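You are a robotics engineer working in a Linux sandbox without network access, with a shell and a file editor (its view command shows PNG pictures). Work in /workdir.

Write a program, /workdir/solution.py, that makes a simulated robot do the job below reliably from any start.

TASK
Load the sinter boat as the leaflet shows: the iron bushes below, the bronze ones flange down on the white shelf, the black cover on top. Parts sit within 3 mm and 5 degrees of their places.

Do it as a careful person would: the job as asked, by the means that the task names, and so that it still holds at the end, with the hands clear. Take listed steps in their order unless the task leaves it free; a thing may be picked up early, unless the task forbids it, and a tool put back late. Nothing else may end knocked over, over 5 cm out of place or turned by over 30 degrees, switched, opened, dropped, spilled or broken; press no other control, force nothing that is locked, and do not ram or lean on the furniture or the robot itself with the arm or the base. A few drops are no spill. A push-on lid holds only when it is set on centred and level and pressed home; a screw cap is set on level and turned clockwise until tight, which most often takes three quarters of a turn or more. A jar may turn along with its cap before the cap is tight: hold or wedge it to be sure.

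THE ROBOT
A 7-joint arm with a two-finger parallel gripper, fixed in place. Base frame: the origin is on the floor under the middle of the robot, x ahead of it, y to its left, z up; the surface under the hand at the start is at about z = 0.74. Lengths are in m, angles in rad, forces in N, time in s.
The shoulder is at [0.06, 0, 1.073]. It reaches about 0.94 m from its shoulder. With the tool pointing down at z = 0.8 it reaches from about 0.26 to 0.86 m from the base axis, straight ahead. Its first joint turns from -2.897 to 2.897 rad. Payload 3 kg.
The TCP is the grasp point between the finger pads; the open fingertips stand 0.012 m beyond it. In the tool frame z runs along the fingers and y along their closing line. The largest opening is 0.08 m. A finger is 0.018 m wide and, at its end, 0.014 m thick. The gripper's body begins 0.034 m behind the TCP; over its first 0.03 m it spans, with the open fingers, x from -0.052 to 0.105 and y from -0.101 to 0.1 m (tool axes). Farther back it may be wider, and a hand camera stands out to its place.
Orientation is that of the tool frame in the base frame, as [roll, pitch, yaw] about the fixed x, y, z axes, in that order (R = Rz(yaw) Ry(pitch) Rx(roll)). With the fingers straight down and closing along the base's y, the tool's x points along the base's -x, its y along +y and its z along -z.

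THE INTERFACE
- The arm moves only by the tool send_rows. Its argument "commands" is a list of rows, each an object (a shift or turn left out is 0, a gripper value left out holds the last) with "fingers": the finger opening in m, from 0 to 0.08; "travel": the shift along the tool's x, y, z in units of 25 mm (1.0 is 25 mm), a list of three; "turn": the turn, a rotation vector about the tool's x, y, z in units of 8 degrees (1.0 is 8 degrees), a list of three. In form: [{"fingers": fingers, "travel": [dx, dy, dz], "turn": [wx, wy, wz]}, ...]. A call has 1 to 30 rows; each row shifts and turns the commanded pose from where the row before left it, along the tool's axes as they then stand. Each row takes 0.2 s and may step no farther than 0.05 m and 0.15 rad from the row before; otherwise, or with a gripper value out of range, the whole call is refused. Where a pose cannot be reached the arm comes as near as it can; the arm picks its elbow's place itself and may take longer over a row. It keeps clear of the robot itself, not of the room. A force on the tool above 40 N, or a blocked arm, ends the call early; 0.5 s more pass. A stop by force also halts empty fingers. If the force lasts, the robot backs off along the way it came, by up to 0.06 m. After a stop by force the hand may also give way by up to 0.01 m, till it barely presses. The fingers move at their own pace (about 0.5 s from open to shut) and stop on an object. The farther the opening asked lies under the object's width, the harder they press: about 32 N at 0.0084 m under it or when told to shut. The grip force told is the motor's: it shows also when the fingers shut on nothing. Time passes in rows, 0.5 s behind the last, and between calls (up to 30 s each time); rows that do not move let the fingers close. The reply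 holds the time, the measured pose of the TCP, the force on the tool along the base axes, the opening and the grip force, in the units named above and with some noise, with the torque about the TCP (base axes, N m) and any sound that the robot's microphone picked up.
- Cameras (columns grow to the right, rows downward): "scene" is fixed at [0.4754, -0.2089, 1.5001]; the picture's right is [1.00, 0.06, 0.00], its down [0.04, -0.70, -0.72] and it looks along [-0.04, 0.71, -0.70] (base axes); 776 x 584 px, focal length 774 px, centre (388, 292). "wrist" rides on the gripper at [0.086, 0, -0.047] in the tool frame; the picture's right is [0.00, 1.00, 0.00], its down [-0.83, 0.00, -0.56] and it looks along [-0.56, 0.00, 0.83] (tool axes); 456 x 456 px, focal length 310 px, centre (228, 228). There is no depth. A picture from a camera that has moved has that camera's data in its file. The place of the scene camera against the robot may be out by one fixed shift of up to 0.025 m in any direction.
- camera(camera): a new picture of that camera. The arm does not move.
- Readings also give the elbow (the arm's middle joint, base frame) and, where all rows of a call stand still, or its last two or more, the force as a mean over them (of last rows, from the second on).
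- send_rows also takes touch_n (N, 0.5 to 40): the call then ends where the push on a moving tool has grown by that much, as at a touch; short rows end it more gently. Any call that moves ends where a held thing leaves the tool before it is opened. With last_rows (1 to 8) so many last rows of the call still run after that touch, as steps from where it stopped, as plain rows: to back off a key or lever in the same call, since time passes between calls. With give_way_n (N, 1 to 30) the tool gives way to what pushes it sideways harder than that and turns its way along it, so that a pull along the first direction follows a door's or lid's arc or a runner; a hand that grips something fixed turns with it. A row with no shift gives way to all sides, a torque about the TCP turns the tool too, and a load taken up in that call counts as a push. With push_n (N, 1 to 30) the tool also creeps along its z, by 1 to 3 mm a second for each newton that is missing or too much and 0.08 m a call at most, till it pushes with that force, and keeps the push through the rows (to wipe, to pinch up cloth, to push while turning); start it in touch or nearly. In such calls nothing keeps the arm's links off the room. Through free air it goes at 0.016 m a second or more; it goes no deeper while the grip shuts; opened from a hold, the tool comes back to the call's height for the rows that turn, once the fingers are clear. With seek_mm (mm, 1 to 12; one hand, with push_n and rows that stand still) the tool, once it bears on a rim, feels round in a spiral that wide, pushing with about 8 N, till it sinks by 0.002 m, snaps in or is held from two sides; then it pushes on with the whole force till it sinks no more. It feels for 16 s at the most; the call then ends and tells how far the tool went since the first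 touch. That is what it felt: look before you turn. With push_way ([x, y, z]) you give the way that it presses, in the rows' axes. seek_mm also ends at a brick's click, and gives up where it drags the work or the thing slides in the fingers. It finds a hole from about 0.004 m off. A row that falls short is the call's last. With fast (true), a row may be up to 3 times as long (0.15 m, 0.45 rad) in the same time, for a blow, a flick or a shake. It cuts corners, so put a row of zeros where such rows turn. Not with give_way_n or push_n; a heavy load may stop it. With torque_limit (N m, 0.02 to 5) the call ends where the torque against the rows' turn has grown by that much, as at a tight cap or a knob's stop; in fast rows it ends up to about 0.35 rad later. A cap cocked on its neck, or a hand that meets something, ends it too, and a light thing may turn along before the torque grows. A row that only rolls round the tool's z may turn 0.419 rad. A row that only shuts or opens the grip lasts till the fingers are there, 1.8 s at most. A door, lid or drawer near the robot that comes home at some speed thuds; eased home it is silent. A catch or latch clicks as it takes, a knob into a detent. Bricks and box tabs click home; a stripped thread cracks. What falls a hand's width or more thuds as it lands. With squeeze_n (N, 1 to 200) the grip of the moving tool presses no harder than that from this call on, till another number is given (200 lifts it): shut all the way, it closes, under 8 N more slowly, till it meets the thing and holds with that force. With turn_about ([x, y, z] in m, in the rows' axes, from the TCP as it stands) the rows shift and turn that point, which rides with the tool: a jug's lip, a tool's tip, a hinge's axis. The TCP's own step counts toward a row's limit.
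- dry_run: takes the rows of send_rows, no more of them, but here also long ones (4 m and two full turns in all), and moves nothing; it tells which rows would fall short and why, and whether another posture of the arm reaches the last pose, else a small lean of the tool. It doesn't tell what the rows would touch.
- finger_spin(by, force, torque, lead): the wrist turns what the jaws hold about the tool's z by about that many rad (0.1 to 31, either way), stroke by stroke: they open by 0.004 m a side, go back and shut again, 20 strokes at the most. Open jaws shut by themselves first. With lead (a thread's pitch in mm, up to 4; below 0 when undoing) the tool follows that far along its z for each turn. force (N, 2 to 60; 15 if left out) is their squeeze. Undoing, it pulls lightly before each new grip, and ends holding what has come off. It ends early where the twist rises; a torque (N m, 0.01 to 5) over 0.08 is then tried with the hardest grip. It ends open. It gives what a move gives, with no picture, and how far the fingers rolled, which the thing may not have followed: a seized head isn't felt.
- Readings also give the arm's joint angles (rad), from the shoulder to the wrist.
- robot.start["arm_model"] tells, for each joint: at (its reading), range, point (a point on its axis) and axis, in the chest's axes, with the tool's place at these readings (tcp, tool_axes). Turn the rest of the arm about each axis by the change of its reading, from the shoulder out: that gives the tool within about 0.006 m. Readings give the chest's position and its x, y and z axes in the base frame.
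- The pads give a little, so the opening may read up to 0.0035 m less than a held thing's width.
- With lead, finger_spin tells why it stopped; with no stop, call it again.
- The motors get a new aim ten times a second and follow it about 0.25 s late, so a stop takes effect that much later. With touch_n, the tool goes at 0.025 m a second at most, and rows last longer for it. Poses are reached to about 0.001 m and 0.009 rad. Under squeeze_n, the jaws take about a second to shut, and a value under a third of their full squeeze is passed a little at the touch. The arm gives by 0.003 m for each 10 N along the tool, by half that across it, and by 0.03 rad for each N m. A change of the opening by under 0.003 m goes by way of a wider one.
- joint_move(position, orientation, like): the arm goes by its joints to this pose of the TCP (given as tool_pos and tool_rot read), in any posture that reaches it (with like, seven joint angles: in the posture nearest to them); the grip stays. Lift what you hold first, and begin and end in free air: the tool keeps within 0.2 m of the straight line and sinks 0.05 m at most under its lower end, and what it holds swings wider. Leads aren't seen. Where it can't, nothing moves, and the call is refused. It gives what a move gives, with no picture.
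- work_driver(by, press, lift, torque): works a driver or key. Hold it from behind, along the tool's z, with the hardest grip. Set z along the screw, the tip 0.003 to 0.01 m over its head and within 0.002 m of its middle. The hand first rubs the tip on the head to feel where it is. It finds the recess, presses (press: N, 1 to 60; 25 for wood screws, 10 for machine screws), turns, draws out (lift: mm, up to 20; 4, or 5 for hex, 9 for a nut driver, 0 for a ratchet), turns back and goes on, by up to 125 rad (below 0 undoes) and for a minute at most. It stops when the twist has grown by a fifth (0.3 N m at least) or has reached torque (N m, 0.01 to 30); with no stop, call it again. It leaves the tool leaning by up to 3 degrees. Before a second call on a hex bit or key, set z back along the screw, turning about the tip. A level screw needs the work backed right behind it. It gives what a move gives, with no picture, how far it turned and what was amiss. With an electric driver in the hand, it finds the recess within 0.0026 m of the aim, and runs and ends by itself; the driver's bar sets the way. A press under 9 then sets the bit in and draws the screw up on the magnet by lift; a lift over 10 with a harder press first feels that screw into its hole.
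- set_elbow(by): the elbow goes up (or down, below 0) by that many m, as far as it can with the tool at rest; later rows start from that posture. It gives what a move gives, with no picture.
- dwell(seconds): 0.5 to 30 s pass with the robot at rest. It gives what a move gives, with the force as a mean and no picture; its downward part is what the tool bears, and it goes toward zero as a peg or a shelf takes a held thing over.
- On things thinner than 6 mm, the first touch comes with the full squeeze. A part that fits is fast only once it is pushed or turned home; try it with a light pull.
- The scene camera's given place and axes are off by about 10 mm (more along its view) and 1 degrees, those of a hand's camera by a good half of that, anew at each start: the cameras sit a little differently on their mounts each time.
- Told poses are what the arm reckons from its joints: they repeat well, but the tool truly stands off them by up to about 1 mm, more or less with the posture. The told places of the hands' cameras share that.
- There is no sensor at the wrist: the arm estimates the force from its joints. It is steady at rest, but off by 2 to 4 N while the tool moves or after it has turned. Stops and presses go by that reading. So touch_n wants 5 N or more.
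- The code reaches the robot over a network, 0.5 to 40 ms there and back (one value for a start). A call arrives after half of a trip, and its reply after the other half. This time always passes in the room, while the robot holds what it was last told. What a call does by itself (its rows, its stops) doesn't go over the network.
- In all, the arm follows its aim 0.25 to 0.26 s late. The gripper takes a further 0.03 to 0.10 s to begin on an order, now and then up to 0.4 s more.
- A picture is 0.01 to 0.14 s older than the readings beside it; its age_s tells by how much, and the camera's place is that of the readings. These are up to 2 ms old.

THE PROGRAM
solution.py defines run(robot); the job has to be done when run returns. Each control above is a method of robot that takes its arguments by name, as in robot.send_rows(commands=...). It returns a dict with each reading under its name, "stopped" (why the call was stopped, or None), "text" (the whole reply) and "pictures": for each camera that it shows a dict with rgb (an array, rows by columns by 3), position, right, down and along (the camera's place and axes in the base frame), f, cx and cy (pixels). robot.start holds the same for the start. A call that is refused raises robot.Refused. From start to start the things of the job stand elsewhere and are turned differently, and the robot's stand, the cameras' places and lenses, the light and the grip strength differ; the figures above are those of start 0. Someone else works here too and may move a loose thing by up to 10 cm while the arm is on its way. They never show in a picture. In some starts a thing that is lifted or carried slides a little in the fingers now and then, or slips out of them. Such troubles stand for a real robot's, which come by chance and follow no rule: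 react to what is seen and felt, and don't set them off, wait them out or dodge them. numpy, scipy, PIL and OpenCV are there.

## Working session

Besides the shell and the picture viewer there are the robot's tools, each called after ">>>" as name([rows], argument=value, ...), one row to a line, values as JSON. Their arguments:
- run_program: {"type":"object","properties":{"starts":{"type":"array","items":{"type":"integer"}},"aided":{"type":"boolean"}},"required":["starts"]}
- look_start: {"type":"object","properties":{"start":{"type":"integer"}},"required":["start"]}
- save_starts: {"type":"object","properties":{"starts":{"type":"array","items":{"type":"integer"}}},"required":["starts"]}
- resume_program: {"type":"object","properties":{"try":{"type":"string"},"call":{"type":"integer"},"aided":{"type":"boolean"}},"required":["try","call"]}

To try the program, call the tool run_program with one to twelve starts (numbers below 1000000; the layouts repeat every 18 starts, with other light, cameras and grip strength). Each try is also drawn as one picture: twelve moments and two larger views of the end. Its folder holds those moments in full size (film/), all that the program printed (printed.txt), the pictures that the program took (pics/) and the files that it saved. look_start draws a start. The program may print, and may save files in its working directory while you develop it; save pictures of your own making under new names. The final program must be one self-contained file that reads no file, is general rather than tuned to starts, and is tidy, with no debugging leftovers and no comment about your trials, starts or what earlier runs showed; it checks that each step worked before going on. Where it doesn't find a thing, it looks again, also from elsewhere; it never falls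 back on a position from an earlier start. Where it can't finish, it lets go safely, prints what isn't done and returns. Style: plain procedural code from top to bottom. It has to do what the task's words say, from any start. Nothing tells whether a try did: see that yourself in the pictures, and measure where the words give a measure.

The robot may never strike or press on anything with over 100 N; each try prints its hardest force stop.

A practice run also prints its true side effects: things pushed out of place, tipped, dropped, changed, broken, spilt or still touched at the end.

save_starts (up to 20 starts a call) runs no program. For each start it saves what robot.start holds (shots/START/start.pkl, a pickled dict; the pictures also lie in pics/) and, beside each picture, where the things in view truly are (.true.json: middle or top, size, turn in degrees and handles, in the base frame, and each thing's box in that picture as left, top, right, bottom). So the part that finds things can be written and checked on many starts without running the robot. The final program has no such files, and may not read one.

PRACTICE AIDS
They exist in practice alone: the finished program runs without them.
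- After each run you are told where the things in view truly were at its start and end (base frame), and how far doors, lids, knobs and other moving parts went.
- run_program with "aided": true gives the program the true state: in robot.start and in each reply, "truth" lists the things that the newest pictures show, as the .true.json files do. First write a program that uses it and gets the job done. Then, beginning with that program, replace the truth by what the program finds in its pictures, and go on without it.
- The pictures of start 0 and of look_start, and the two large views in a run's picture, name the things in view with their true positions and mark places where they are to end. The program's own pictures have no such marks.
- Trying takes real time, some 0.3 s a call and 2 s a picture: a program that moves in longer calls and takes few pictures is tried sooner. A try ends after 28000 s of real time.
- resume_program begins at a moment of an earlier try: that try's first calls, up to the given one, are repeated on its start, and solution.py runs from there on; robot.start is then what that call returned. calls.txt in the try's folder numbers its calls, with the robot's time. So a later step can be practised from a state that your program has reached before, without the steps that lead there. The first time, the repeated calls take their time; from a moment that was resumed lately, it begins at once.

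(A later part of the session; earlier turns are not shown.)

```bash
cd /workdir && cat src/d_fit.py src/e_find.py
```

```text
# ---------------------------------------------------------------- fitting shapes to pictures

# The correction to the hand camera's given place and axes, found by calibrate().
mount = {"shift": np.zeros(3), "turn": np.eye(3)}


def make_view(picture, opening=0.0):
    """A picture with its camera's data, in tones that also bring out dark edges and those of colour."""
    rgb = picture["rgb"].astype(np.float32)
    grey = cv2.GaussianBlur(16 * np.sqrt(rgb + 4).mean(-1), (0, 0), 0.6)
    warmth = cv2.GaussianBlur(220 * np.log((rgb[..., 0] + 15) / (rgb[..., 2] + 15)), (0, 0), 1.4)
    tone = np.dstack([grey, warmth])
    gx, gy = (cv2.Sobel(tone, cv2.CV_32F, *order, scale=1 / 8) for order in ((1, 0), (0, 1)))
    grain = np.median(np.sqrt((gx * gx + gy * gy).sum(-1)))
    slant = np.dstack([(gx * gx - gy * gy).sum(-1), 2 * (gx * gy).sum(-1)])
    return {"rgb": rgb, "tone": tone, "slant": cv2.GaussianBlur(slant, (0, 0), 0.8),
            "faint": max(2.0, 2 * grain),
            "given_pos": np.array(picture["position"], float),
            "given_rot": np.column_stack([picture[k] for k in ("right", "down", "along")]),
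            "f": picture["f"], "centre": np.array([picture["cx"], picture["cy"]]) - 0.5,
            "tool": None, "opening": opening, "held": None}


def camera(view):
    if view["tool"] is None:
        return {"pos": view["given_pos"], "rot": view["given_rot"]}
    return {"pos": view["given_pos"] + view["given_rot"] @ mount["shift"],
            "rot": view["given_rot"] @ mount["turn"]}


def project(view, points):
    local = within(camera(view), points)
    return view["centre"] + view["f"] * local[..., :2] / np.maximum(local[..., 2:], 1e-3)


def zoom(view, point):
    """Pixels to the metre at a point."""
    return view["f"] / norm(camera(view)["pos"] - point)


def at_height(view, pixels, z):
    """Where the rays through the pixels meet the level z."""
    eye = camera(view)
    flat = (np.asarray(pixels, float) - view["centre"]) / view["f"]
    rays = np.concatenate([flat, np.ones(flat.shape[:-1] + (1,))], -1) @ eye["rot"].T
    return eye["pos"] + rays * (z - eye["pos"][2]) / np.minimum(rays[..., 2:], -1e-3)


def sample(image, pixels):
    flat = np.asarray(pixels, np.float32).reshape(-1, 2)
    padded = np.zeros((-(-len(flat) // 1024) * 1024, 2), np.float32)
    padded[:len(flat)] = flat
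    values = cv2.remap(image, padded.reshape(-1, 1024, 2), None, cv2.INTER_LINEAR,
                       borderMode=cv2.BORDER_REPLICATE)
    return values.reshape(len(padded), -1)[:len(flat)].reshape(pixels.shape[:-1] + image.shape[2:])


def in_sight(view, points, others=()):
    """Which points lie in the picture, clear of the fingers, their load and the other things."""
    pixels = project(view, points)
    size = np.array(view["rgb"].shape[1::-1])
    seen = ((pixels > 3) & (pixels < size - 4)).all(-1)
    eye = camera(view)["pos"]
    if not seen.any():
        return seen
    if view["tool"] is not None:
        margin = view.get("margin", 0.0015)
        start = within(view["tool"], points)
        way = within(view["tool"], eye) - start
        fingers = hand_boxes(view["opening"])[:6, :, None]
        seen &= ~crosses_box(start, way, fingers[:, 0] - margin, fingers[:, 1] + margin).any(0)
    centre = points.mean(0)
    spread, ray = norm(points - centre).max(), unit(eye - centre)
    for other in others:
        to_other = other["pos"] - centre
        size = 0.065 if other["kind"] in ROUND else 0.37 if other["kind"] == "leaflet" else 0.15
        if norm(to_other - ray * max(to_other @ ray, 0)) < spread + size:
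            seen &= ~hidden_by(other, points, eye, 0.0003)
    return seen


def edges(kind, eye, step):
    """Points and directions along a shape's edges and outline, seen from eye (own axes)."""
    points, ways = [], []

    def line(a, b):
        a, b = np.array(a), np.array(b)
        length = norm(b - a)
        n = int(min(max(length / step, 1), 40))
        points.append(a + ((np.arange(n) + 0.5) / n)[:, None] * (b - a))
        ways.append(np.ones((n, 1)) * (b - a) / length)

    def ring(x, y, z, radius):
        n = int(min(max(2 * np.pi * radius / step, 10), 60))
        t = np.arange(n) * 2 * np.pi / n
        points.append(np.column_stack([x + radius * np.cos(t), y + radius * np.sin(t), z + 0 * t]))
        ways.append(np.column_stack([-np.sin(t), np.cos(t), 0 * t]))

    for x, y, z0, z1, radius in solids(kind, "rods"):
        ring(x, y, z0, radius)
        ring(x, y, z1, radius)
        to_eye = eye[:2] - [x, y]
        if norm(to_eye) > 1.5 * radius:
            for side in (-1, 1):
                t = heading(to_eye) + side * np.arccos(radius / norm(to_eye))
                rim = [x + radius * np.cos(t), y + radius * np.sin(t)]
                line(rim + [z0], rim + [z1])
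    for x, y, z, radius, facing in solids(kind, "rings"):
        if (eye[2] - z) * facing > 0.25 * norm(eye - [x, y, z]):
            ring(x, y, z, radius)
    for x, y, z0, z1, hx, hy in solids(kind, "blocks"):
        corners = [(x - hx, y - hy), (x + hx, y - hy), (x + hx, y + hy), (x - hx, y + hy)]
        for a, b in zip(corners, corners[1:] + corners[:1]):
            line(a + (z1,), b + (z1,))
    return np.concatenate(points), np.concatenate(ways)


def outline(view, body, others=(), pixels_apart=3.0):
    """The body's edge points that the view shows: places, pixels, normals; and their share."""
    eye = camera(view)["pos"]
    points, ways = edges(body["kind"], within(body, eye), pixels_apart / zoom(view, body["pos"]))
    points, ways = at(body, points), ways @ body["rot"].T
    facing = ~hidden_by(body, points, eye, 0.0002)
    seen = facing & in_sight(view, points, others)
    points, ways = points[seen], ways[seen]
    pixels = project(view, points)
    along = unit(project(view, points + 1e-4 * ways) - pixels)
    return points, pixels, along[:, ::-1] * [1, -1], seen.sum() / max(facing.sum(), 1)


def edge_offsets(view, pixels, normals, reach):
    """How far along each normal the likeliest edge lies, and how strong it is."""
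    steps = np.arange(-reach - 1, reach + 1.01, 0.5)
    across = pixels[:, None] + steps[:, None] * normals[:, None]
    aside = (normals[:, ::-1] * [1, -1])[:, None]
    profile = sample(view["tone"], np.array([across - aside, across, across + aside])).mean(0)
    slope = norm(profile[:, 2:] - profile[:, :-2])
    left, peak, right = slope[:, :-2], slope[:, 1:-1], slope[:, 2:]
    merit = np.sqrt(peak) * np.exp(-0.5 * (steps[2:-2] / (0.7 * reach)) ** 2)
    merit = merit * ((peak >= left) & (peak > right))
    rows, best = np.arange(len(pixels)), merit.argmax(1)
    a, b, c = left[rows, best], peak[rows, best], right[rows, best]
    fraction = np.clip(0.5 * (a - c) / np.minimum(a - 2 * b + c, -1e-6), -0.5, 0.5)
    strength = b * b / (b * b + 4 * view["faint"] ** 2) * (merit[rows, best] > 0)
    return steps[2:-2][best] + 0.5 * fraction, strength


def edge_along(view, pixels, normals):
    """From 0 to 1: how clearly an edge with that normal runs through each pixel."""
    double = np.column_stack([normals[:, 0] ** 2 - normals[:, 1] ** 2, 2 * normals.prod(1)])
    slant = sample(view["slant"], pixels)
    size = norm(slant)
    alike = np.maximum((slant * double).sum(-1) / (size + 1e-6), 0)
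    return alike ** 2 * size / (size + view["faint"] ** 2)


def blockers(view, others):
    return list(others) + ([view["held"]] if view["held"] else [])


def fit(body, views, play, others=(), reaches=(5, 4, 3, 2, 1.5, 1.5), axes=np.eye(3)):
    """The body moved onto its edges in the views; play: its likely shifts and turns along axes."""
    first, body = body, dict(body)
    frame = np.kron(np.eye(2), axes)
    stiffness = frame @ np.diag(1 / np.square(play)) @ frame.T
    for reach in reaches:
        gone = np.r_[body["pos"] - first["pos"], turn_between(first["rot"], body["rot"])]
        left, right = stiffness.copy(), -stiffness @ gone
        for view in views:
            points, pixels, normals, _ = outline(view, body, blockers(view, others))
            if len(points) < 8:
                continue
            offsets, strength = edge_offsets(view, pixels, normals, reach)
            eye = camera(view)
            local = within(eye, points)
            pull = np.column_stack([normals, -(normals * local[:, :2]).sum(1) / local[:, 2]])
            pull = (pull * view["f"] / local[:, 2:]) @ eye["rot"].T
            slopes = np.hstack([pull, np.cross(points - body["pos"], pull)])
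            weight = strength / (1 + (offsets / (0.3 * reach)) ** 2) / (0.6 * reach) ** 2
            left += slopes.T @ (slopes * weight[:, None])
            right += slopes.T @ (offsets * weight)
        change = np.linalg.solve(left, right)
        body["pos"] = body["pos"] + change[:3]
        body["rot"] = turn(change[3:]) @ body["rot"]
    return body


def agreement(body, views, others=()):
    """From 0 to 1: how much of the body's outline lies on edges of the pictures."""
    total, count = 0.0, 12.0
    for view in views:
        points, pixels, normals, _ = outline(view, body, blockers(view, others), 2.0)
        if len(points):
            offsets, strength = edge_offsets(view, pixels, normals, 2)
            close = np.exp(-0.5 * (offsets / (0.5 + 0.0005 * zoom(view, body["pos"]))) ** 2)
            total += (close * (strength > 0) * edge_along(view, pixels, normals)).sum()
            count += len(points)
    return total / count


def slide_onto(body, views, shifts, others=()):
    """The body moved by the shift that lays it best on the edges, and how well it lies."""
    total, count = np.zeros(len(shifts)), 12.0
    for view in views:
        points, _, normals, _ = outline(view, body, blockers(view, others), 4.0)
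        if len(points):
            total += edge_along(view, project(view, points + shifts[:, None]), normals).sum(1)
            count += len(points)
    return shifted(body, shifts[total.argmax()]), total.max() / count


def grid(span, step, heights=(0.0,)):
    line = np.arange(-span, span + step / 2, step)
    return np.stack(np.meshgrid(line, line, heights), -1).reshape(-1, 3)


def calibrate(boat, views, seen_boats):
    """Fits the camera's mount and the boat to where each view, on its own, shows the boat."""
    marks = [(x, 0, 0.03) for x in (-END, 0, END)]
    marks += [(x, y, BASE_TOP) for x in (-0.08, 0, 0.08) for y in (-0.04, 0.04)]
    pixels = [project(view, at(seen, marks)) for view, seen in zip(views, seen_boats)]
    shown = [in_sight(view, at(seen, marks)) for view, seen in zip(views, seen_boats)]

    def placed(x):
        mount["shift"], mount["turn"] = x[:3], turn(x[3:6])
        return thing("boat", boat["pos"] + x[6:9], turn(x[9:]) @ boat["rot"])

    def misses(x):
        points = at(placed(x), marks)
        off = [(project(v, points) - p)[s].ravel() for v, p, s in zip(views, pixels, shown)]
        return np.concatenate(off + [0.5 * x / ([0.01] * 3 + [0.02] * 3 + [1, 1, 0.00002, 0.002, 0.002, 1])])

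    best = least_squares(misses, np.zeros(12), x_scale=0.01, loss="soft_l1")
    return placed(best.x), np.sqrt(np.mean(best.fun[:-12] ** 2))

# ---------------------------------------------------------------- finding things

CELL = 0.003
LEVEL = (0.02, 0.02, 0.001, 0.002, 0.002, 0.1)
FREE = (0.01, 0.01, 0.006, 0.25, 0.25, 0.1)
UPRIGHT = (0.01, 0.01, 0.005, 0.001, 0.001, 0.001)
SLIDING = (0.003, 0.003, 0.00002, 0.0002, 0.0002, 0.02)
NEAR = (3, 2, 2, 1.5, 1.5)
WIDE = (8, 6, 5, 4, 3, 2, 1.5)
table = {}


def learn_table_colour(views):
    pixels = np.vstack([view["rgb"][60:340:6, ::6].reshape(-1, 3) for view in views])
    warmth = np.log((pixels[:, 0] + 3) / (pixels[:, 2] + 3))
    table["colour"] = np.median(pixels[warmth < np.quantile(warmth, 0.2) + 0.08], 0)


def band(x, low, high, soft=0.05):
    return np.clip(np.minimum(x - low, high - x) / soft + 0.5, 0, 1)


def colour(view, name):
    """From 0 to 1 for each pixel: how much it has that colour, judged against the blue table."""
    if "shades" not in view:
        rgb = np.log((cv2.GaussianBlur(view["rgb"], (0, 0), 0.8) + 3) / (table["colour"] + 3), dtype=np.float32)
        view["shades"] = rgb[..., 0] - rgb[..., 2], rgb[..., 1] - rgb[..., ::2].mean(-1), rgb.mean(-1)
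    warm, green, light = view["shades"]
    if name == "table":
        return band(warm, -0.2, 0.1)
    if name == "dark":
        return band(warm, 0.1, 0.34) * band(light, -3, -0.15, 0.2)
    if name == "white":
        return band(warm, 0.22, 0.46) * band(light, -0.1, 3, 0.2)
    if name == "prop":
        return band(warm, 0.44, 0.76) * band(green, 0, 1, 0.02)
    if name == "wood":
        return band(warm, 0.72, 1.3) * band(warm - 7 * green, 0.3, 0.82)
    if name == "bronze":
        return band(warm - 7 * green, 0.85, 9)
    return band(warm, -0.2, 0.3)


def bright_spots(view):
    """Small bright spots with darkness all round, as the boat's pegs are."""
    light = np.log(cv2.GaussianBlur(view["rgb"].mean(-1), (0, 0), 1) + 10)
    spots = np.zeros_like(light)
    for radius in (8, 13, 20):
        ring = cv2.circle(np.zeros((41, 41), np.uint8), (20, 20), radius, 1)
        spots = np.maximum(spots, np.clip((light - cv2.dilate(light, ring)) / 0.4, 0, 1))
    return spots


def busy_spots(view):
    """Where edges of more than one direction meet, as on a small part."""
    size = np.sqrt(norm(view["slant"]))[..., None]
    slant = view["slant"] / (size + 1e-6) ** 2 * np.clip(size / view["faint"] - 0.7, 0, 2)
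    return cv2.GaussianBlur(norm(slant), (0, 0), 5) - norm(cv2.GaussianBlur(slant, (0, 0), 5))


def plan_view(views, paint, z, area, others=()):
    """What paint gives for the views, laid on the level z over a square area (middle, half side)."""
    n = int(2 * area[1] / CELL)
    total, weight = np.zeros((n, n), np.float32), np.full((n, n), 0.05, np.float32)
    for view in views:
        h, w = view["rgb"].shape[:2]
        pixels = np.stack(np.meshgrid(np.arange(4, w, 8) - 0.5, np.arange(4, h, 8) - 0.5), -1)
        ground = at_height(view, pixels, z)
        clear = in_sight(view, ground.reshape(-1, 3), blockers(view, others)).reshape(pixels.shape[:2])
        clear = cv2.erode(clear.astype(np.float32), np.ones((3, 3)))
        clear *= np.minimum(0.4 / norm(ground - camera(view)["pos"]), 1.5) ** 2
        clear = cv2.resize(clear, (w, h)) * (1 if view["tool"] else 8)
        corners = np.float32([[0.3, 0.3], [0.7, 0.3], [0.7, 0.7], [0.3, 0.7]]) * np.float32([w, h])
        cells = (at_height(view, corners, z)[:, :2] - area[0][:2] + area[1]) / CELL
        warp = cv2.getPerspectiveTransform(corners, np.float32(cells))
        total += cv2.warpPerspective(np.float32(paint(view) * clear), warp, (n, n))
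        weight += cv2.warpPerspective(clear, warp, (n, n))
    return total / weight


def peaks(score, area, z, least, apart, most):
    """The highest places of a plan view: (point, row, column)."""
    size = 2 * int(apart / CELL) + 1
    rows, columns = np.nonzero((score >= cv2.dilate(score, np.ones((size, size)))) & (score > least))
    found = []
    for i in np.argsort(-score[rows, columns]):
        point = np.r_[area[0][:2] - area[1] + CELL * np.array([columns[i], rows[i]]), z]
        if len(found) < most and all(norm(point - other[0]) > apart for other in found):
            found.append((point, rows[i], columns[i]))
    return found


def stencil(patches, rim):
    """A filter that takes the mean over the patches (x, y, half sizes) less that of a rim round them."""
    y, x = (np.mgrid[-80:81, -80:81] * CELL).astype(np.float32)
    beyond = np.min([np.maximum(abs(x - px) - hx, abs(y - py) - hy) for px, py, hx, hy in patches], 0)
    inner, outer = beyond <= 0, (beyond > CELL) & (beyond < 0.016)
    return np.float32(inner / inner.sum() - rim * outer / outer.sum())


def match(plan, pattern, area, z, least, most, angles=np.arange(0, 180, 3.0)):
    """Places and headings at which the pattern fits the plan view best."""
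    scores = np.array([cv2.filter2D(plan, -1, cv2.warpAffine(
        pattern, cv2.getRotationMatrix2D((80, 80), -angle, 1), (161, 161)),
        borderType=cv2.BORDER_CONSTANT) for angle in angles])
    return [(point, np.radians(angles[scores[:, row, column].argmax()]))
            for point, row, column in peaks(scores.max(0), area, z, least, 0.03, most)]


def showing(views, point, others=(), most=5):
    """The views that show a point best."""
    good = [v for v in views if in_sight(v, np.array([point]), blockers(v, others))[0]]
    return sorted(good, key=lambda v: -zoom(v, point))[:most]


def highest(bodies, least=-np.inf):
    return max((body for body in bodies if body["score"] > least), key=lambda body: body["score"], default=None)


def best_of(bodies, views, others=()):
    """The body that the pictures bear out best, with that measure as its "score"."""
    return highest([dict(body, score=agreement(body, views, others)) for body in bodies])


def boat_in(view, guess, span=0.021):
    """The boat as one view shows it, whatever the error of the camera's place."""
    play = (0.02, 0.02, 0.02, 0.02, 0.02, 0.03)
    shifts = grid(span, 2 / zoom(view, guess["pos"]))
    boats = [slide_onto(shifted(guess, k * span * UP), [view], shifts)[0] for k in (-0.6, -0.3, 0, 0.3, 0.6)]
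    return best_of([fit(boat, [view], play, reaches=(5, 4, 3, 2, 1.5, 1.5)) for boat in boats], [view])


def find_boat(view):
    area = (np.zeros(3), 1.0)
    plan = plan_view([view], bright_spots, TABLE + 0.033, area)
    plan = cv2.GaussianBlur(cv2.dilate(plan, np.ones((3, 3))), (0, 0), 1)
    pegs = stencil([(x, 0, CELL, CELL) for x in (-END, -PITCH, 0, PITCH, END)], 0)
    boats = [boat_in(view, thing("boat", point, about_z(angle)))
             for point, angle in match(plan, pegs, area, TABLE + 0.004, 0.25, 6)]
    return highest(boats, 0.45)


def find_leaflet(views, area):
    """The leaflet, by its lower edge, which faces the robot."""
    plan = plan_view(views, lambda view: colour(view, "white"), TABLE, area)
    pattern = stencil([(0, 0.018, 0.213, 0.018)], 1.5)
    pattern[88:] = np.maximum(pattern[88:], 0)
    angles = np.degrees(heading(area[0])) - 90 + np.arange(-48, 49, 2.0)
    found = []
    for point, angle in match(plan, pattern, area, TABLE, 0.4, 3, angles):
        sheet = thing("leaflet", point, about_z(angle) @ turn([LEAFLET_SLOPE, 0, 0]))
        near = showing(views, point + 0.03 * UP, most=7)
        found.append(best_of([fit(sheet, near, LEVEL, reaches=(12, 10) + WIDE)], near))
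    return highest(found, 0.2)


def find_slab(kind, views, area, others, level):
    """The tray, the rest, the shelf or the cover; the last two may lie aslant."""
    name, top = {"tray": ("dark", 0.006), "rest": ("wood", 0.012),
                 "shelf": ("white", 0.016), "cover": ("dark", 0.018)}[kind]
    plan = plan_view(views, lambda v: colour(v, name), level + top, area, others)
    pattern = stencil([(x, y, hx, hy) for x, y, _, _, hx, hy in solids(kind, "blocks")], 0.7)
    found = []
    for point, angle in match(plan, pattern, area, level, 0.15 if kind == "rest" else 0.3, 4):
        body = thing(kind, point, about_z(angle))
        near = showing(views, point + 0.03 * UP, others)
        if not near:
            continue
        if kind in FLAT:
            found.append(settle_plate(body, near, others, level))
        else:
            body = slide_onto(body, near, grid(0.012, 0.002), others)[0]
            found.append(best_of([fit(body, near, LEVEL, others, WIDE)], near, others))
    return [body for body in found if body["score"] > 0.35 and (kind not in FLAT or plausible(body, views, others))]


def settle_plate(guess, views, others, level):
    """Tries the guess and the ways a plate can lie near it on that level, and keeps the best."""
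    flat = thing(guess["kind"], np.r_[guess["pos"][:2], level], about_z(heading(guess["rot"][:, 0])))

    def lying(roll, pitch, height, yaw=0.0):
        return dict(shifted(flat, height * UP), rot=flat["rot"] @ about_z(yaw) @ turn([roll, pitch, 0]))

    def settled(bodies):
        return best_of([fit(body, views, FREE, others, WIDE) for body in bodies], views, others)

    ways = [(0, 0, 0), (0, 0, 0.014), (0.35, 0, 0.01), (-0.35, 0, 0.01), (0, 0.09, 0.01), (0, -0.09, 0.01)]
    near = grid(0.012, 0.002)
    best = settled(slide_onto(body, views, near, others)[0] for body in [guess] + [lying(*way) for way in ways])
    if best["score"] > 0.55:
        return best
    propped = [lying(0, pitch, height, yaw) for pitch in (-0.45, -0.3, -0.18, 0.18, 0.3, 0.45)
               for height in (0.008, 0.03) for yaw in (-0.05, 0, 0.05)]
    far = grid(0.1, 0.007) * [1, 0.2, 0]
    likeliest = sorted((slide_onto(body, views, far @ body["rot"].T, others) for body in propped),
                       key=lambda option: -option[1])
    return highest([best, settled(body for body, _ in likeliest[:6])])


def plausible(body, views, others=()):
    """Whether the body has room where it is thought to be, and the pictures show its colour there."""
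    kind = body["kind"]
    needed = 0.007 if kind in ROUND else 0.0
    if middle(body)[2] < TABLE + needed or any(gap(other, middle(body), False) < needed for other in others):
        return False
    if kind in FLAT:
        points = at(body, [(x, y, PLATE) for x in np.linspace(-0.1, 0.1, 11) for y in (-0.02, 0.02)])
    else:
        points = at(body, [(0.007 * np.cos(t), 0.007 * np.sin(t), MIDDLE[kind] * k)
                           for t in range(6) for k in (0.4, 1.0, 1.6)])
    name = {"shelf": "white", "cover": "dark"}.get(kind, kind)
    shares = [sample(colour(view, name), project(view, points))[in_sight(view, points, blockers(view, others))]
              for view in showing(views, middle(body) + 0.01 * UP)]
    shares = np.concatenate(shares + [np.zeros(1)])
    return shares.mean() > (0.75 if kind == "iron" else 0.5)


def resting_ways(kind):
    """The ways a round part can rest: its axis, and the height of its middle."""
    def ring(angle, count, span=2 * np.pi):
        return [about_z(span * k / count) @ [np.sin(angle), 0, np.cos(angle)] for k in range(count)]

    if kind == "iron":
        return [(UP, 0.014)] + [(a, 0.017) for a in ring(0.3, 5)] + [(a, 0.012) for a in ring(1.57, 12, np.pi)]
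    if kind == "bronze":
        return ([(UP, 0.009), (-UP, 0.013)] + [(a, 0.012) for a in ring(0.3, 6)]
                + [(a, 0.0125) for a in ring(1.91, 30)])
    return [(UP, 0.025)] + [(a, 0.011) for a in ring(1.57, 36)]


def upended(bush):
    """An iron bush, which is the same from both ends, with the other end for its foot."""
    return dict(bush, pos=at(bush, [0, 0, 0.028]), rot=bush["rot"] * [1, -1, -1])


def grounded(body, views, others):
    """The body with its score, which is lessened where it would sink into the table or float."""
    lowest = at(body, rims(body["kind"]))[:, 2].min()
    sunk, afloat = TABLE - lowest, min(0.008, lowest - floor_under(middle(body), others))
    return dict(body, score=agreement(body, views, others) - 25 * max(0, sunk - 0.0025, afloat - 0.0035))


def settle_round(guess, views, others, level):
    """Tries the guess and the ways a round part can rest near it on that level, and keeps the best."""
    kind, point = guess["kind"], middle(guess)
    span = 0.02 if kind == "prop" else 0.012
    step = max(0.0012, 1.6 / max(zoom(view, point) for view in views))

    def slid(axis, height):
        body = thing(kind, np.r_[point[:2], level + height] - MIDDLE[kind] * axis, axes_along(axis))
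        return slide_onto(body, views, grid(span, step, (0, 0.005)), others)

    def freed(body):
        return grounded(fit(body, views, FREE, others, (3,) + NEAR), views, others)

    ways = resting_ways(kind)
    standing = slid(*ways[0])[0]
    upright = grounded(fit(standing, views, UPRIGHT, others, NEAR), views, others)
    other = highest(map(freed, [standing, guess]))
    if other["score"] < 0.75:
        likeliest = sorted((slid(*way) for way in ways[1:]), key=lambda option: -option[1])[:6]
        other = highest([other] + [freed(body) for body, _ in likeliest])
    if upright["score"] > other["score"] - 0.025:
        return upright
    return upended(other) if kind == "iron" and other["rot"][2, 2] < 0 else other


def overlap(a, b):
    return norm(middle(a) - middle(b)) < 0.019


def bare_table(views, area):
    """1 in the cells of the area's plan view that show the table's top."""
    blue = plan_view(views, lambda view: colour(view, "table"), TABLE, area)
    return cv2.morphologyEx(np.uint8(blue > 0.6), cv2.MORPH_OPEN, np.ones((7, 7)))


def table_outline(bare, corner):
    """The corners of the table's top."""
    patches = cv2.findContours(bare, cv2.RETR_EXTERNAL, cv2.CHAIN_APPROX_SIMPLE)[0]
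    hull = cv2.convexHull(max(patches, key=cv2.contourArea))
    return np.float32(corner[:2] + CELL * hull.reshape(-1, 2))


def on_the_table(points):
    return min(cv2.pointPolygonTest(table["outline"], (float(x), float(y)), True) for x, y, _ in points) > 0.008


def find_round(kind, views, area, others, level):
    """All bushes or props of one kind on that level of the area that are not among the others."""
    paint = busy_spots if kind == "iron" else lambda view: colour(view, kind)
    plan = plan_view(views, paint, level + 0.016, area, [b for b in others if b["kind"] == "leaflet"])
    plan = cv2.GaussianBlur(plan, (0, 0), 1 if kind == "iron" else 2)
    found = []
    for point, _, _ in peaks(plan, area, level + 0.016, 0.2 if kind == "iron" else 0.3, 0.015, 80):
        near = showing(views, point + 0.012 * UP, others, 4)
        taken = any(gap(other, point, False) < 0.004 for other in list(others) + found)
        if taken or not near or not on_the_table([point]) or norm(point[:2]) > 1.02:
            continue
        body = settle_round(thing(kind, np.r_[point[:2], level]), near, others, level)
        if body["score"] > 0.24 and plausible(body, near, others):
            found.append(body)
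    return found
```

```bash
cd /workdir && cat src/f_arm.py src/h_look.py
```

```text
# ---------------------------------------------------------------- the arm

DOWN = np.diag([-1.0, 1.0, -1.0])
SPIN_RANGE = (-1.9, 3.5)
WRIST = (0.2067, 0.088)  # the wrist's middle lies so far behind the TCP, and so far off the tool's axis
STRETCH = 0.719  # and at most so far from the shoulder
arm = {}


class Trouble(Exception):
    """A step did not go as planned."""


class Hopeless(Exception):
    """The job cannot be finished."""


def read(reply):
    arm["tool"] = pose(reply["tool_pos"], Rotation.from_euler("xyz", reply["tool_rot"]).as_matrix())
    arm["opening"] = reply["grip_width"]
    arm["force"] = np.array(reply["contact_force"])
    arm["joints"] = np.array(reply["joint angles"])


def connect(robot):
    model, chest = robot.start["arm_model"], robot.start["chest position"]
    arm.clear()
    arm.update(robot=robot, held=None, rest=np.array(model["at"]), limits=np.array(model["range"]),
               points=np.array(model["point"]) + chest, axes=unit(np.array(model["axis"])))
    read(robot.start)
    arm["home"] = arm["aim"] = arm["tool"]
    arm["shoulder"] = arm["points"][1]
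    lens = make_view(robot.start["pictures"]["wrist"])
    arm["lens"] = pose(within(arm["tool"], lens["given_pos"]), arm["tool"]["rot"].T @ lens["given_rot"])


def forward(joints):
    """The tool's pose at these joint angles, and its rates of change with them."""
    rot, shift, points, axes = np.eye(3), np.zeros(3), [], []
    for point, axis, angle in zip(arm["points"], arm["axes"], joints - arm["rest"]):
        points.append(rot @ point + shift)
        axes.append(rot @ axis)
        rot = rot @ turn(axis * angle)
        shift = points[-1] - rot @ point
    tool = pose(rot @ arm["home"]["pos"] + shift, rot @ arm["home"]["rot"])
    return tool, np.hstack([np.cross(axes, tool["pos"] - points), axes]).T


def to_polar(tool):
    """A pose as bearing, radius, height, spin and the two parts of its slant."""
    out = tool["pos"] - arm["shoulder"]
    bearing = heading(out)
    rot = about_z(-bearing) @ tool["rot"] @ DOWN.T
    axis = np.cross(UP, rot[:, 2])
    slant = unit(axis) * np.arctan2(norm(axis), rot[2, 2])
    half = np.mean(SPIN_RANGE)
    spin = half + wrap(heading((turn(-slant) @ rot)[:, 0]) - half)
    return np.array([bearing, norm(out[:2]), tool["pos"][2], spin, slant[0], slant[1]])


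def from_polar(bearing, radius, height, spin=0.0, slant_side=0.0, slant_in=0.0):
    pos = arm["shoulder"] * [1, 1, 0] + about_z(bearing) @ [radius, 0, height]
    return pose(pos, about_z(bearing) @ turn([slant_side, slant_in, 0]) @ about_z(spin) @ DOWN)


def spare_reach(tool):
    """How much farther the wrist could go from the shoulder."""
    to_wrist = tool["pos"] - WRIST[0] * tool["rot"][:, 2] - arm["shoulder"]
    along = to_wrist @ tool["rot"][:, 2]
    return STRETCH - np.hypot(np.sqrt(to_wrist @ to_wrist - along ** 2) - WRIST[1], along)


def plain_posture(tool):
    """Rough joint angles for a pose, with the elbow up."""
    bearing, radius, _, spin, _, _ = to_polar(tool)
    return np.array([bearing, 2.2 * radius - 0.9, 0, 3.2 - 2.4 * radius, 0, 1.4, -spin])


def in_reach(tool):
    _, radius, _, spin, _, _ = to_polar(tool)
    if not SPIN_RANGE[0] < spin < SPIN_RANGE[1] or radius < 0.24 or spare_reach(tool) < 0:
        return False
    low, high = arm["limits"].T + [[0.04], [-0.04]]
    joints = plain_posture(tool)
    scale = np.array([1, 1, 1, 0.25, 0.25, 0.25])
    free = np.array([1, 1, 0.5, 1, 1, 1, 1])
    for _ in range(40):
        now, rates = forward(joints)
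        miss = np.r_[tool["pos"] - now["pos"], turn_between(now["rot"], tool["rot"])] * scale
        if norm(miss) < 0.0005:
            return True
        rates = rates * scale[:, None] * free
        step = free * (rates.T @ np.linalg.solve(rates @ rates.T + (1e-5 + 0.02 * norm(miss)) * np.eye(6), miss))
        joints = np.clip(joints + step / max(1, 2 * np.abs(step).max()), low, high)
    return False


def between(a, b, step=0.04, angle=0.13):
    """Poses from a to b: a straight line for short ways, an arc round the robot for long ones."""
    way, twist = b["pos"] - a["pos"], turn_between(a["rot"], b["rot"])
    if norm(way[:2]) < 0.12 and norm(twist) < 0.25:
        n = int(max(norm(way) / step, norm(twist) / angle)) + 1
        return [pose(a["pos"] + way * k / n, turn(twist * k / n) @ a["rot"]) for k in range(1, n + 1)]
    p, q = to_polar(a), to_polar(b)
    change = np.abs(q - p)
    length = norm(change[:3] * [max(p[1], q[1]), 1, 1])
    n = int(max(length / step, (change[0] + change[3] + norm(change[4:])) / angle)) + 1
    return [from_polar(*(p + (q - p) * k / n)) for k in range(1, n + 1)]


def rows_through(poses, last):
    rows = []
    for nxt in poses:
        rows.append({"travel": (within(last, nxt["pos"]) / 0.025).tolist(),
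                     "turn": (turn_between(last["rot"], nxt["rot"]) @ last["rot"] / np.radians(8)).tolist()})
        last = nxt
    return rows


def send(poses, fingers=None, from_row=0, **options):
    """Moves the tool through the poses; tells why it stopped early, or None."""
    for first in range(0, len(poses), 30):
        part = poses[first:first + 30]
        rows = rows_through(part, arm["aim"])
        if fingers is not None and 0 <= from_row - first < 30:
            rows[from_row - first]["fingers"] = float(fingers)
        try:
            reply = arm["robot"].send_rows(commands=rows, **options)
        except arm["robot"].Refused as refusal:
            raise Trouble("a move was refused: %s" % refusal)
        read(reply)
        miss = arm["tool"]["pos"] - part[-1]["pos"]
        twist = turn_between(part[-1]["rot"], arm["tool"]["rot"])
        if reply["stopped"] or norm(miss) > 0.012:
            arm["aim"] = arm["tool"]
            return reply["stopped"] or "fell short"
        arm["aim"] = pose(part[-1]["pos"] + 0.25 * miss, turn(0.25 * twist) @ part[-1]["rot"])
    return None


def move(poses, fingers=None, from_row=0):
    why = send(poses + poses[-1:], fingers, from_row)
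    if why:
        raise Trouble("a move stopped: %s" % why)


def straight(goal, step=0.03):
    move(between(arm["aim"], goal, step))


def rise(by):
    """Lifts the tool by that much, or as far as the arm can."""
    top = shifted(arm["tool"], by * UP)
    send(between(arm["aim"], top, 0.03) + [top])


def feel(goal, force=7.0):
    """Moves the tool slowly in a line until it is there or touches; tells how far it fell short."""
    send(between(arm["aim"], goal, 0.0025), touch_n=force)
    return norm(goal["pos"] - arm["tool"]["pos"])


def set_fingers(opening):
    send([arm["aim"]] * 2, opening)


def untwist():
    """Lifts the hand high over the table and brings the arm back to its plain posture there."""
    rise(0.1)
    bearing, _, _, spin, _, _ = to_polar(arm["tool"])
    high = from_polar(bearing, 0.5, 1.12, spin)
    send(between(arm["aim"], high))
    try:
        read(arm["robot"].joint_move(position=high["pos"].tolist(), like=plain_posture(high).tolist(),
                                     orientation=Rotation.from_matrix(high["rot"]).as_euler("xyz").tolist()))
    except arm["robot"].Refused as refusal:
        print("The arm keeps its posture:", refusal)
    arm["aim"] = arm["tool"]


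def snap():
    """A picture of the hand camera."""
    picture = arm["robot"].camera(camera="wrist")["pictures"]["wrist"]
    view = make_view(picture, arm["opening"])
    rot = view["given_rot"] @ arm["lens"]["rot"].T
    view["tool"] = pose(view["given_pos"] - rot @ arm["lens"]["pos"], rot)
    return view

# ---------------------------------------------------------------- keeping track of things

SURE = 0.6  # a thing with a lower score is looked at again before it is believed


def look_at(point, distance=0.2, spin=None, unlike=(), fingers=None):
    go(viewpoint(point, distance, to_polar(arm["tool"])[3] if spin is None else spin, unlike), fingers)
    return snap()


def sweep(bearing, shift=0.0):
    """Pictures of the table to both sides of a bearing, from a near and a far arc."""
    stops = [from_polar(bearing + a + shift, 0.42, 1.02, 0, 0, 0.2) for a in np.linspace(0.75, -0.75, 6)]
    stops += [from_polar(bearing + a - shift, 0.66, 1.0, 0, 0, 0.12) for a in np.linspace(-0.66, 0.66, 7)]
    views = []
    for stop in stops:
        if room(stop, 0.08, things()) > 0.015:
            go(stop, 0.08)
            views.append(snap())
    return views


def telling(views, body, others):
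    """The views that would show a fair share of the body's outline."""
    return [view for view in views if outline(view, body, others)[3] > 0.2]


def measure(part, views):
    """The thing as the views show it near where it was; None if it is not there."""
    others, kind = things(part), part["kind"]
    if kind in MIDDLE:
        settle = settle_round if kind in ROUND else settle_plate
        body = settle(part, views, others, floor_under(middle(part), others))
    else:
        body = best_of([fit(part, views, LEVEL, others, WIDE)], views, others)
    shares = [0.0] + [agreement(body, [view], others) for view in telling(views, body, others)]
    there = body["score"] > 0.33 and shares[-1] > min(0.3, 0.55 * max(shares))
    return body if there and (kind not in MIDDLE or plausible(body, views, others)) else None


def refit(body, view, others, span=0.003):
    """A thing that stands level at a known height, moved sideways to where the view shows it."""
    near = slide_onto(body, [view], grid(span, 0.0005), others)[0]
    return best_of([fit(near, [view], SLIDING, others, NEAR)], [view], others)


def forget(body):
    for group in world.values():
        group[:] = [other for other in group if other is not body]


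def missing(kind):
    return COUNT[kind] - sum(body["kind"] == kind for body in things())


def covered(body):
    """Whether a plate lies over a loaded part."""
    return any(other["pos"][2] > body["pos"][2] + 0.02 and norm((other["pos"] - body["pos"])[:2]) < 0.12
               for other in things() if other["kind"] in FLAT)


def drop_the_gone(views, area):
    """Forgets the things in the area that the views show to be no longer there."""
    for body in world["loose"] + ([] if any(map(missing, FLAT)) else world["loaded"][::-1]):
        loose = any(body is other for other in world["loose"])
        near = showing(telling(views, body, things(body)), body["pos"] + 0.065 * UP, things(body), 3)
        if len(near) > 1 and np.abs(body["pos"] - area[0])[:2].max() < area[1] and (loose or not covered(body)):
            found = measure(body, near[::-1])
            if found and loose:
                body.update(found)
            elif not found or norm(middle(found) - middle(body)) > 0.007:
                forget(body)


def candidates(kind, views, area):
    """What might be a missing thing, on the table, the boat or the stack; the likeliest first."""
    boat = world["fixed"][0]
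    levels = [(TABLE, area)]
    if kind in MIDDLE and norm((boat["pos"] - area[0])[:2]) < area[1] + 0.1:
        heights = [boat["pos"][2] + z for z in (BASE_TOP, SHELF_TOP, SHELF_TOP + SHOULDER)]
        levels += [(z, (boat["pos"], 0.18)) for z in heights
                   if z == heights[0] or any(body["pos"][2] + 0.06 > z for body in world["loaded"])]
    found = []
    for level, where in levels:
        if missing(kind) > sum(body["score"] > SURE for body in found):
            found += (find_round if kind in ROUND else find_slab)(kind, views, where, things(), level)
    return sorted(found, key=lambda body: 0.06 * norm(body["pos"] - area[0]) / area[1] - body["score"]
                  + 0.15 * sum(norm(middle(body) - ghost) < 0.02 for ghost in ghosts if kind in MIDDLE))


def confirmed(part):
    """A part that was poorly seen, as two closer views show it; None if it is not there."""
    views = []
    try:
        for _ in range(2):
            views.append(look_at(middle(part), 0.2 if part["kind"] in ROUND else 0.25, unlike=views, fingers=0.08))
    except Trouble:
        return None
    found = measure(part, views)
    return found if found and (found["score"] > 0.42 or norm(middle(found) - middle(part)) < 0.003) else None


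def clashes(part):
    """Whether a bush or prop would take the same room as a known one."""
    return part["kind"] in ROUND and any(overlap(part, other) for other in things() if other["kind"] in ROUND)


def find_the_missing(views, area, kinds=tuple(COUNT)):
    """Adds the missing things that the views show; takes a closer look at the doubtful ones."""
    for kind in kinds:
        doubts = 0
        for body in candidates(kind, views, area) if missing(kind) else []:
            if not missing(kind) or doubts == 4 or clashes(body):
                continue
            if kind in MIDDLE and body["score"] < SURE:
                seen, body = body, confirmed(body)
                if not body or clashes(body):
                    ghosts.append(middle(seen))
                    doubts += 1
                    continue
            world["loose"].append(body)


def search(point):
    """Looks round a point from three sides and brings what is known of that place up to date."""
    out = (point - arm["shoulder"]) * [1, 1, 0]
    point = np.r_[(point - unit(out) * max(0, norm(out) - 0.82))[:2], TABLE + 0.02]
    views = []
    for _ in range(3):
        views.append(look_at(point, 0.3, unlike=views, fingers=0.08))
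    find_the_missing(views, (point, 0.26), FLAT)
    drop_the_gone(views, (point, 0.18))
    find_the_missing(views, (point, 0.26))


def search_everywhere(shift):
    boat = world["fixed"][0]
    views = sweep(heading(boat["pos"] - arm["shoulder"]), shift)
    find_the_missing(views, (boat["pos"], 0.62), FLAT)
    drop_the_gone(views, (boat["pos"], 0.62))
    find_the_missing(views, (boat["pos"], 0.62))


def locate_boat(shift):
    """The boat, roughly, and the views of a sweep over the table round it."""
    scene = make_view(arm["robot"].camera(camera="scene")["pictures"]["scene"] if shift
                      else arm["robot"].start["pictures"]["scene"])
    guess = find_boat(scene)
    centre = guess["pos"] if guess else at_height(scene, scene["centre"], TABLE)
    views = sweep(heading(centre - arm["shoulder"]), shift)
    likely = sorted(views, key=lambda view: -outline(view, guess)[3])[:3] if guess and not shift else views
    boat = highest(filter(None, map(find_boat, likely)))
    if not boat:
        raise Trouble("the boat was not found")
    boat = thing("boat", np.r_[boat["pos"][:2], TABLE + 0.004], about_z(heading(boat["rot"][:, 0])))
    if heading(boat["rot"].T @ (boat["pos"] - arm["shoulder"])) < 0:
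        boat["rot"] = boat["rot"] @ about_z(np.pi)
    return boat, views


def measure_boat(boat, views):
    """Looks at the boat from all sides and fits the hand camera's mount on it; gives it and the new views."""
    close = []
    for spin, tilt, distance in ((-1.4, 0.25, 0.24), (0, -0.05, 0.22), (0, 0.45, 0.22),
                                 (1.57, 0, 0.2), (1.57, 0.45, 0.22), (3.0, 0.15, 0.22)):
        rot = about_z(heading(boat["rot"][:, 1]) + spin) @ DOWN @ turn([0, tilt, 0])
        eye = at(boat, [0, 0, 0.025]) - distance * rot @ arm["lens"]["rot"][:, 2]
        tool = pose(eye - rot @ arm["lens"]["pos"], rot)
        if in_reach(tool) and room(tool, 0.08, things()) > 0.015:
            go(tool)
            close.append(snap())
    marks = at(boat, [(x, y, BASE_TOP) for x in (-END, 0, END) for y in (-0.03, 0, 0.03)])
    wide = [view for view in views if in_sight(view, marks).sum() >= 5]
    for span, used in ((0.021, close), (0.012, close + wide), (0.005, close + wide)):
        seen = [boat_in(view, boat, span) for view in used]
        used = [(view, body) for view, body in zip(used, seen) if body["score"] > 0.4]
        if len(used) < 3:
            raise Trouble("the boat was not seen well enough")
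        boat, misfit = calibrate(boat, *zip(*used))
    if misfit > 1.5:
        raise Trouble("the pictures of the boat do not agree")
    return thing("boat", np.r_[boat["pos"][:2], TABLE + 0.004], about_z(heading(boat["rot"][:, 0]))), close


def survey(shift):
    """Finds the boat, the leaflet, the free parts of the table and all that lies on it."""
    boat, views = locate_boat(shift)
    area = (boat["pos"], 0.62)
    learn_table_colour(views)
    world["fixed"] = list(filter(None, [boat, find_leaflet(views, area)]))
    boat, close = measure_boat(boat, views)
    world["fixed"] = list(filter(None, [boat, thing("fixture", boat["pos"] - 0.004 * UP, boat["rot"]),
                                        find_leaflet(views, area)]))
    bare = bare_table(views, area)
    table["corner"] = np.r_[area[0][:2] - area[1], TABLE]
    table["outline"] = table_outline(bare, table["corner"])
    table["free"] = CELL * cv2.distanceTransform(bare, cv2.DIST_L2, 3)
    find_the_missing(views + close, area)


def find_the_work():
    """Surveys the table; where that fails, does it again from other places."""
    for shift in (0, 0.15, -0.15):
        for group in list(world.values()) + [ghosts, snags]:
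            group.clear()
        mount.update(shift=np.zeros(3), turn=np.eye(3))
        try:
            return survey(shift)
        except Trouble as trouble:
            print("Trouble:", trouble)
    raise Hopeless("the work was not found")
```

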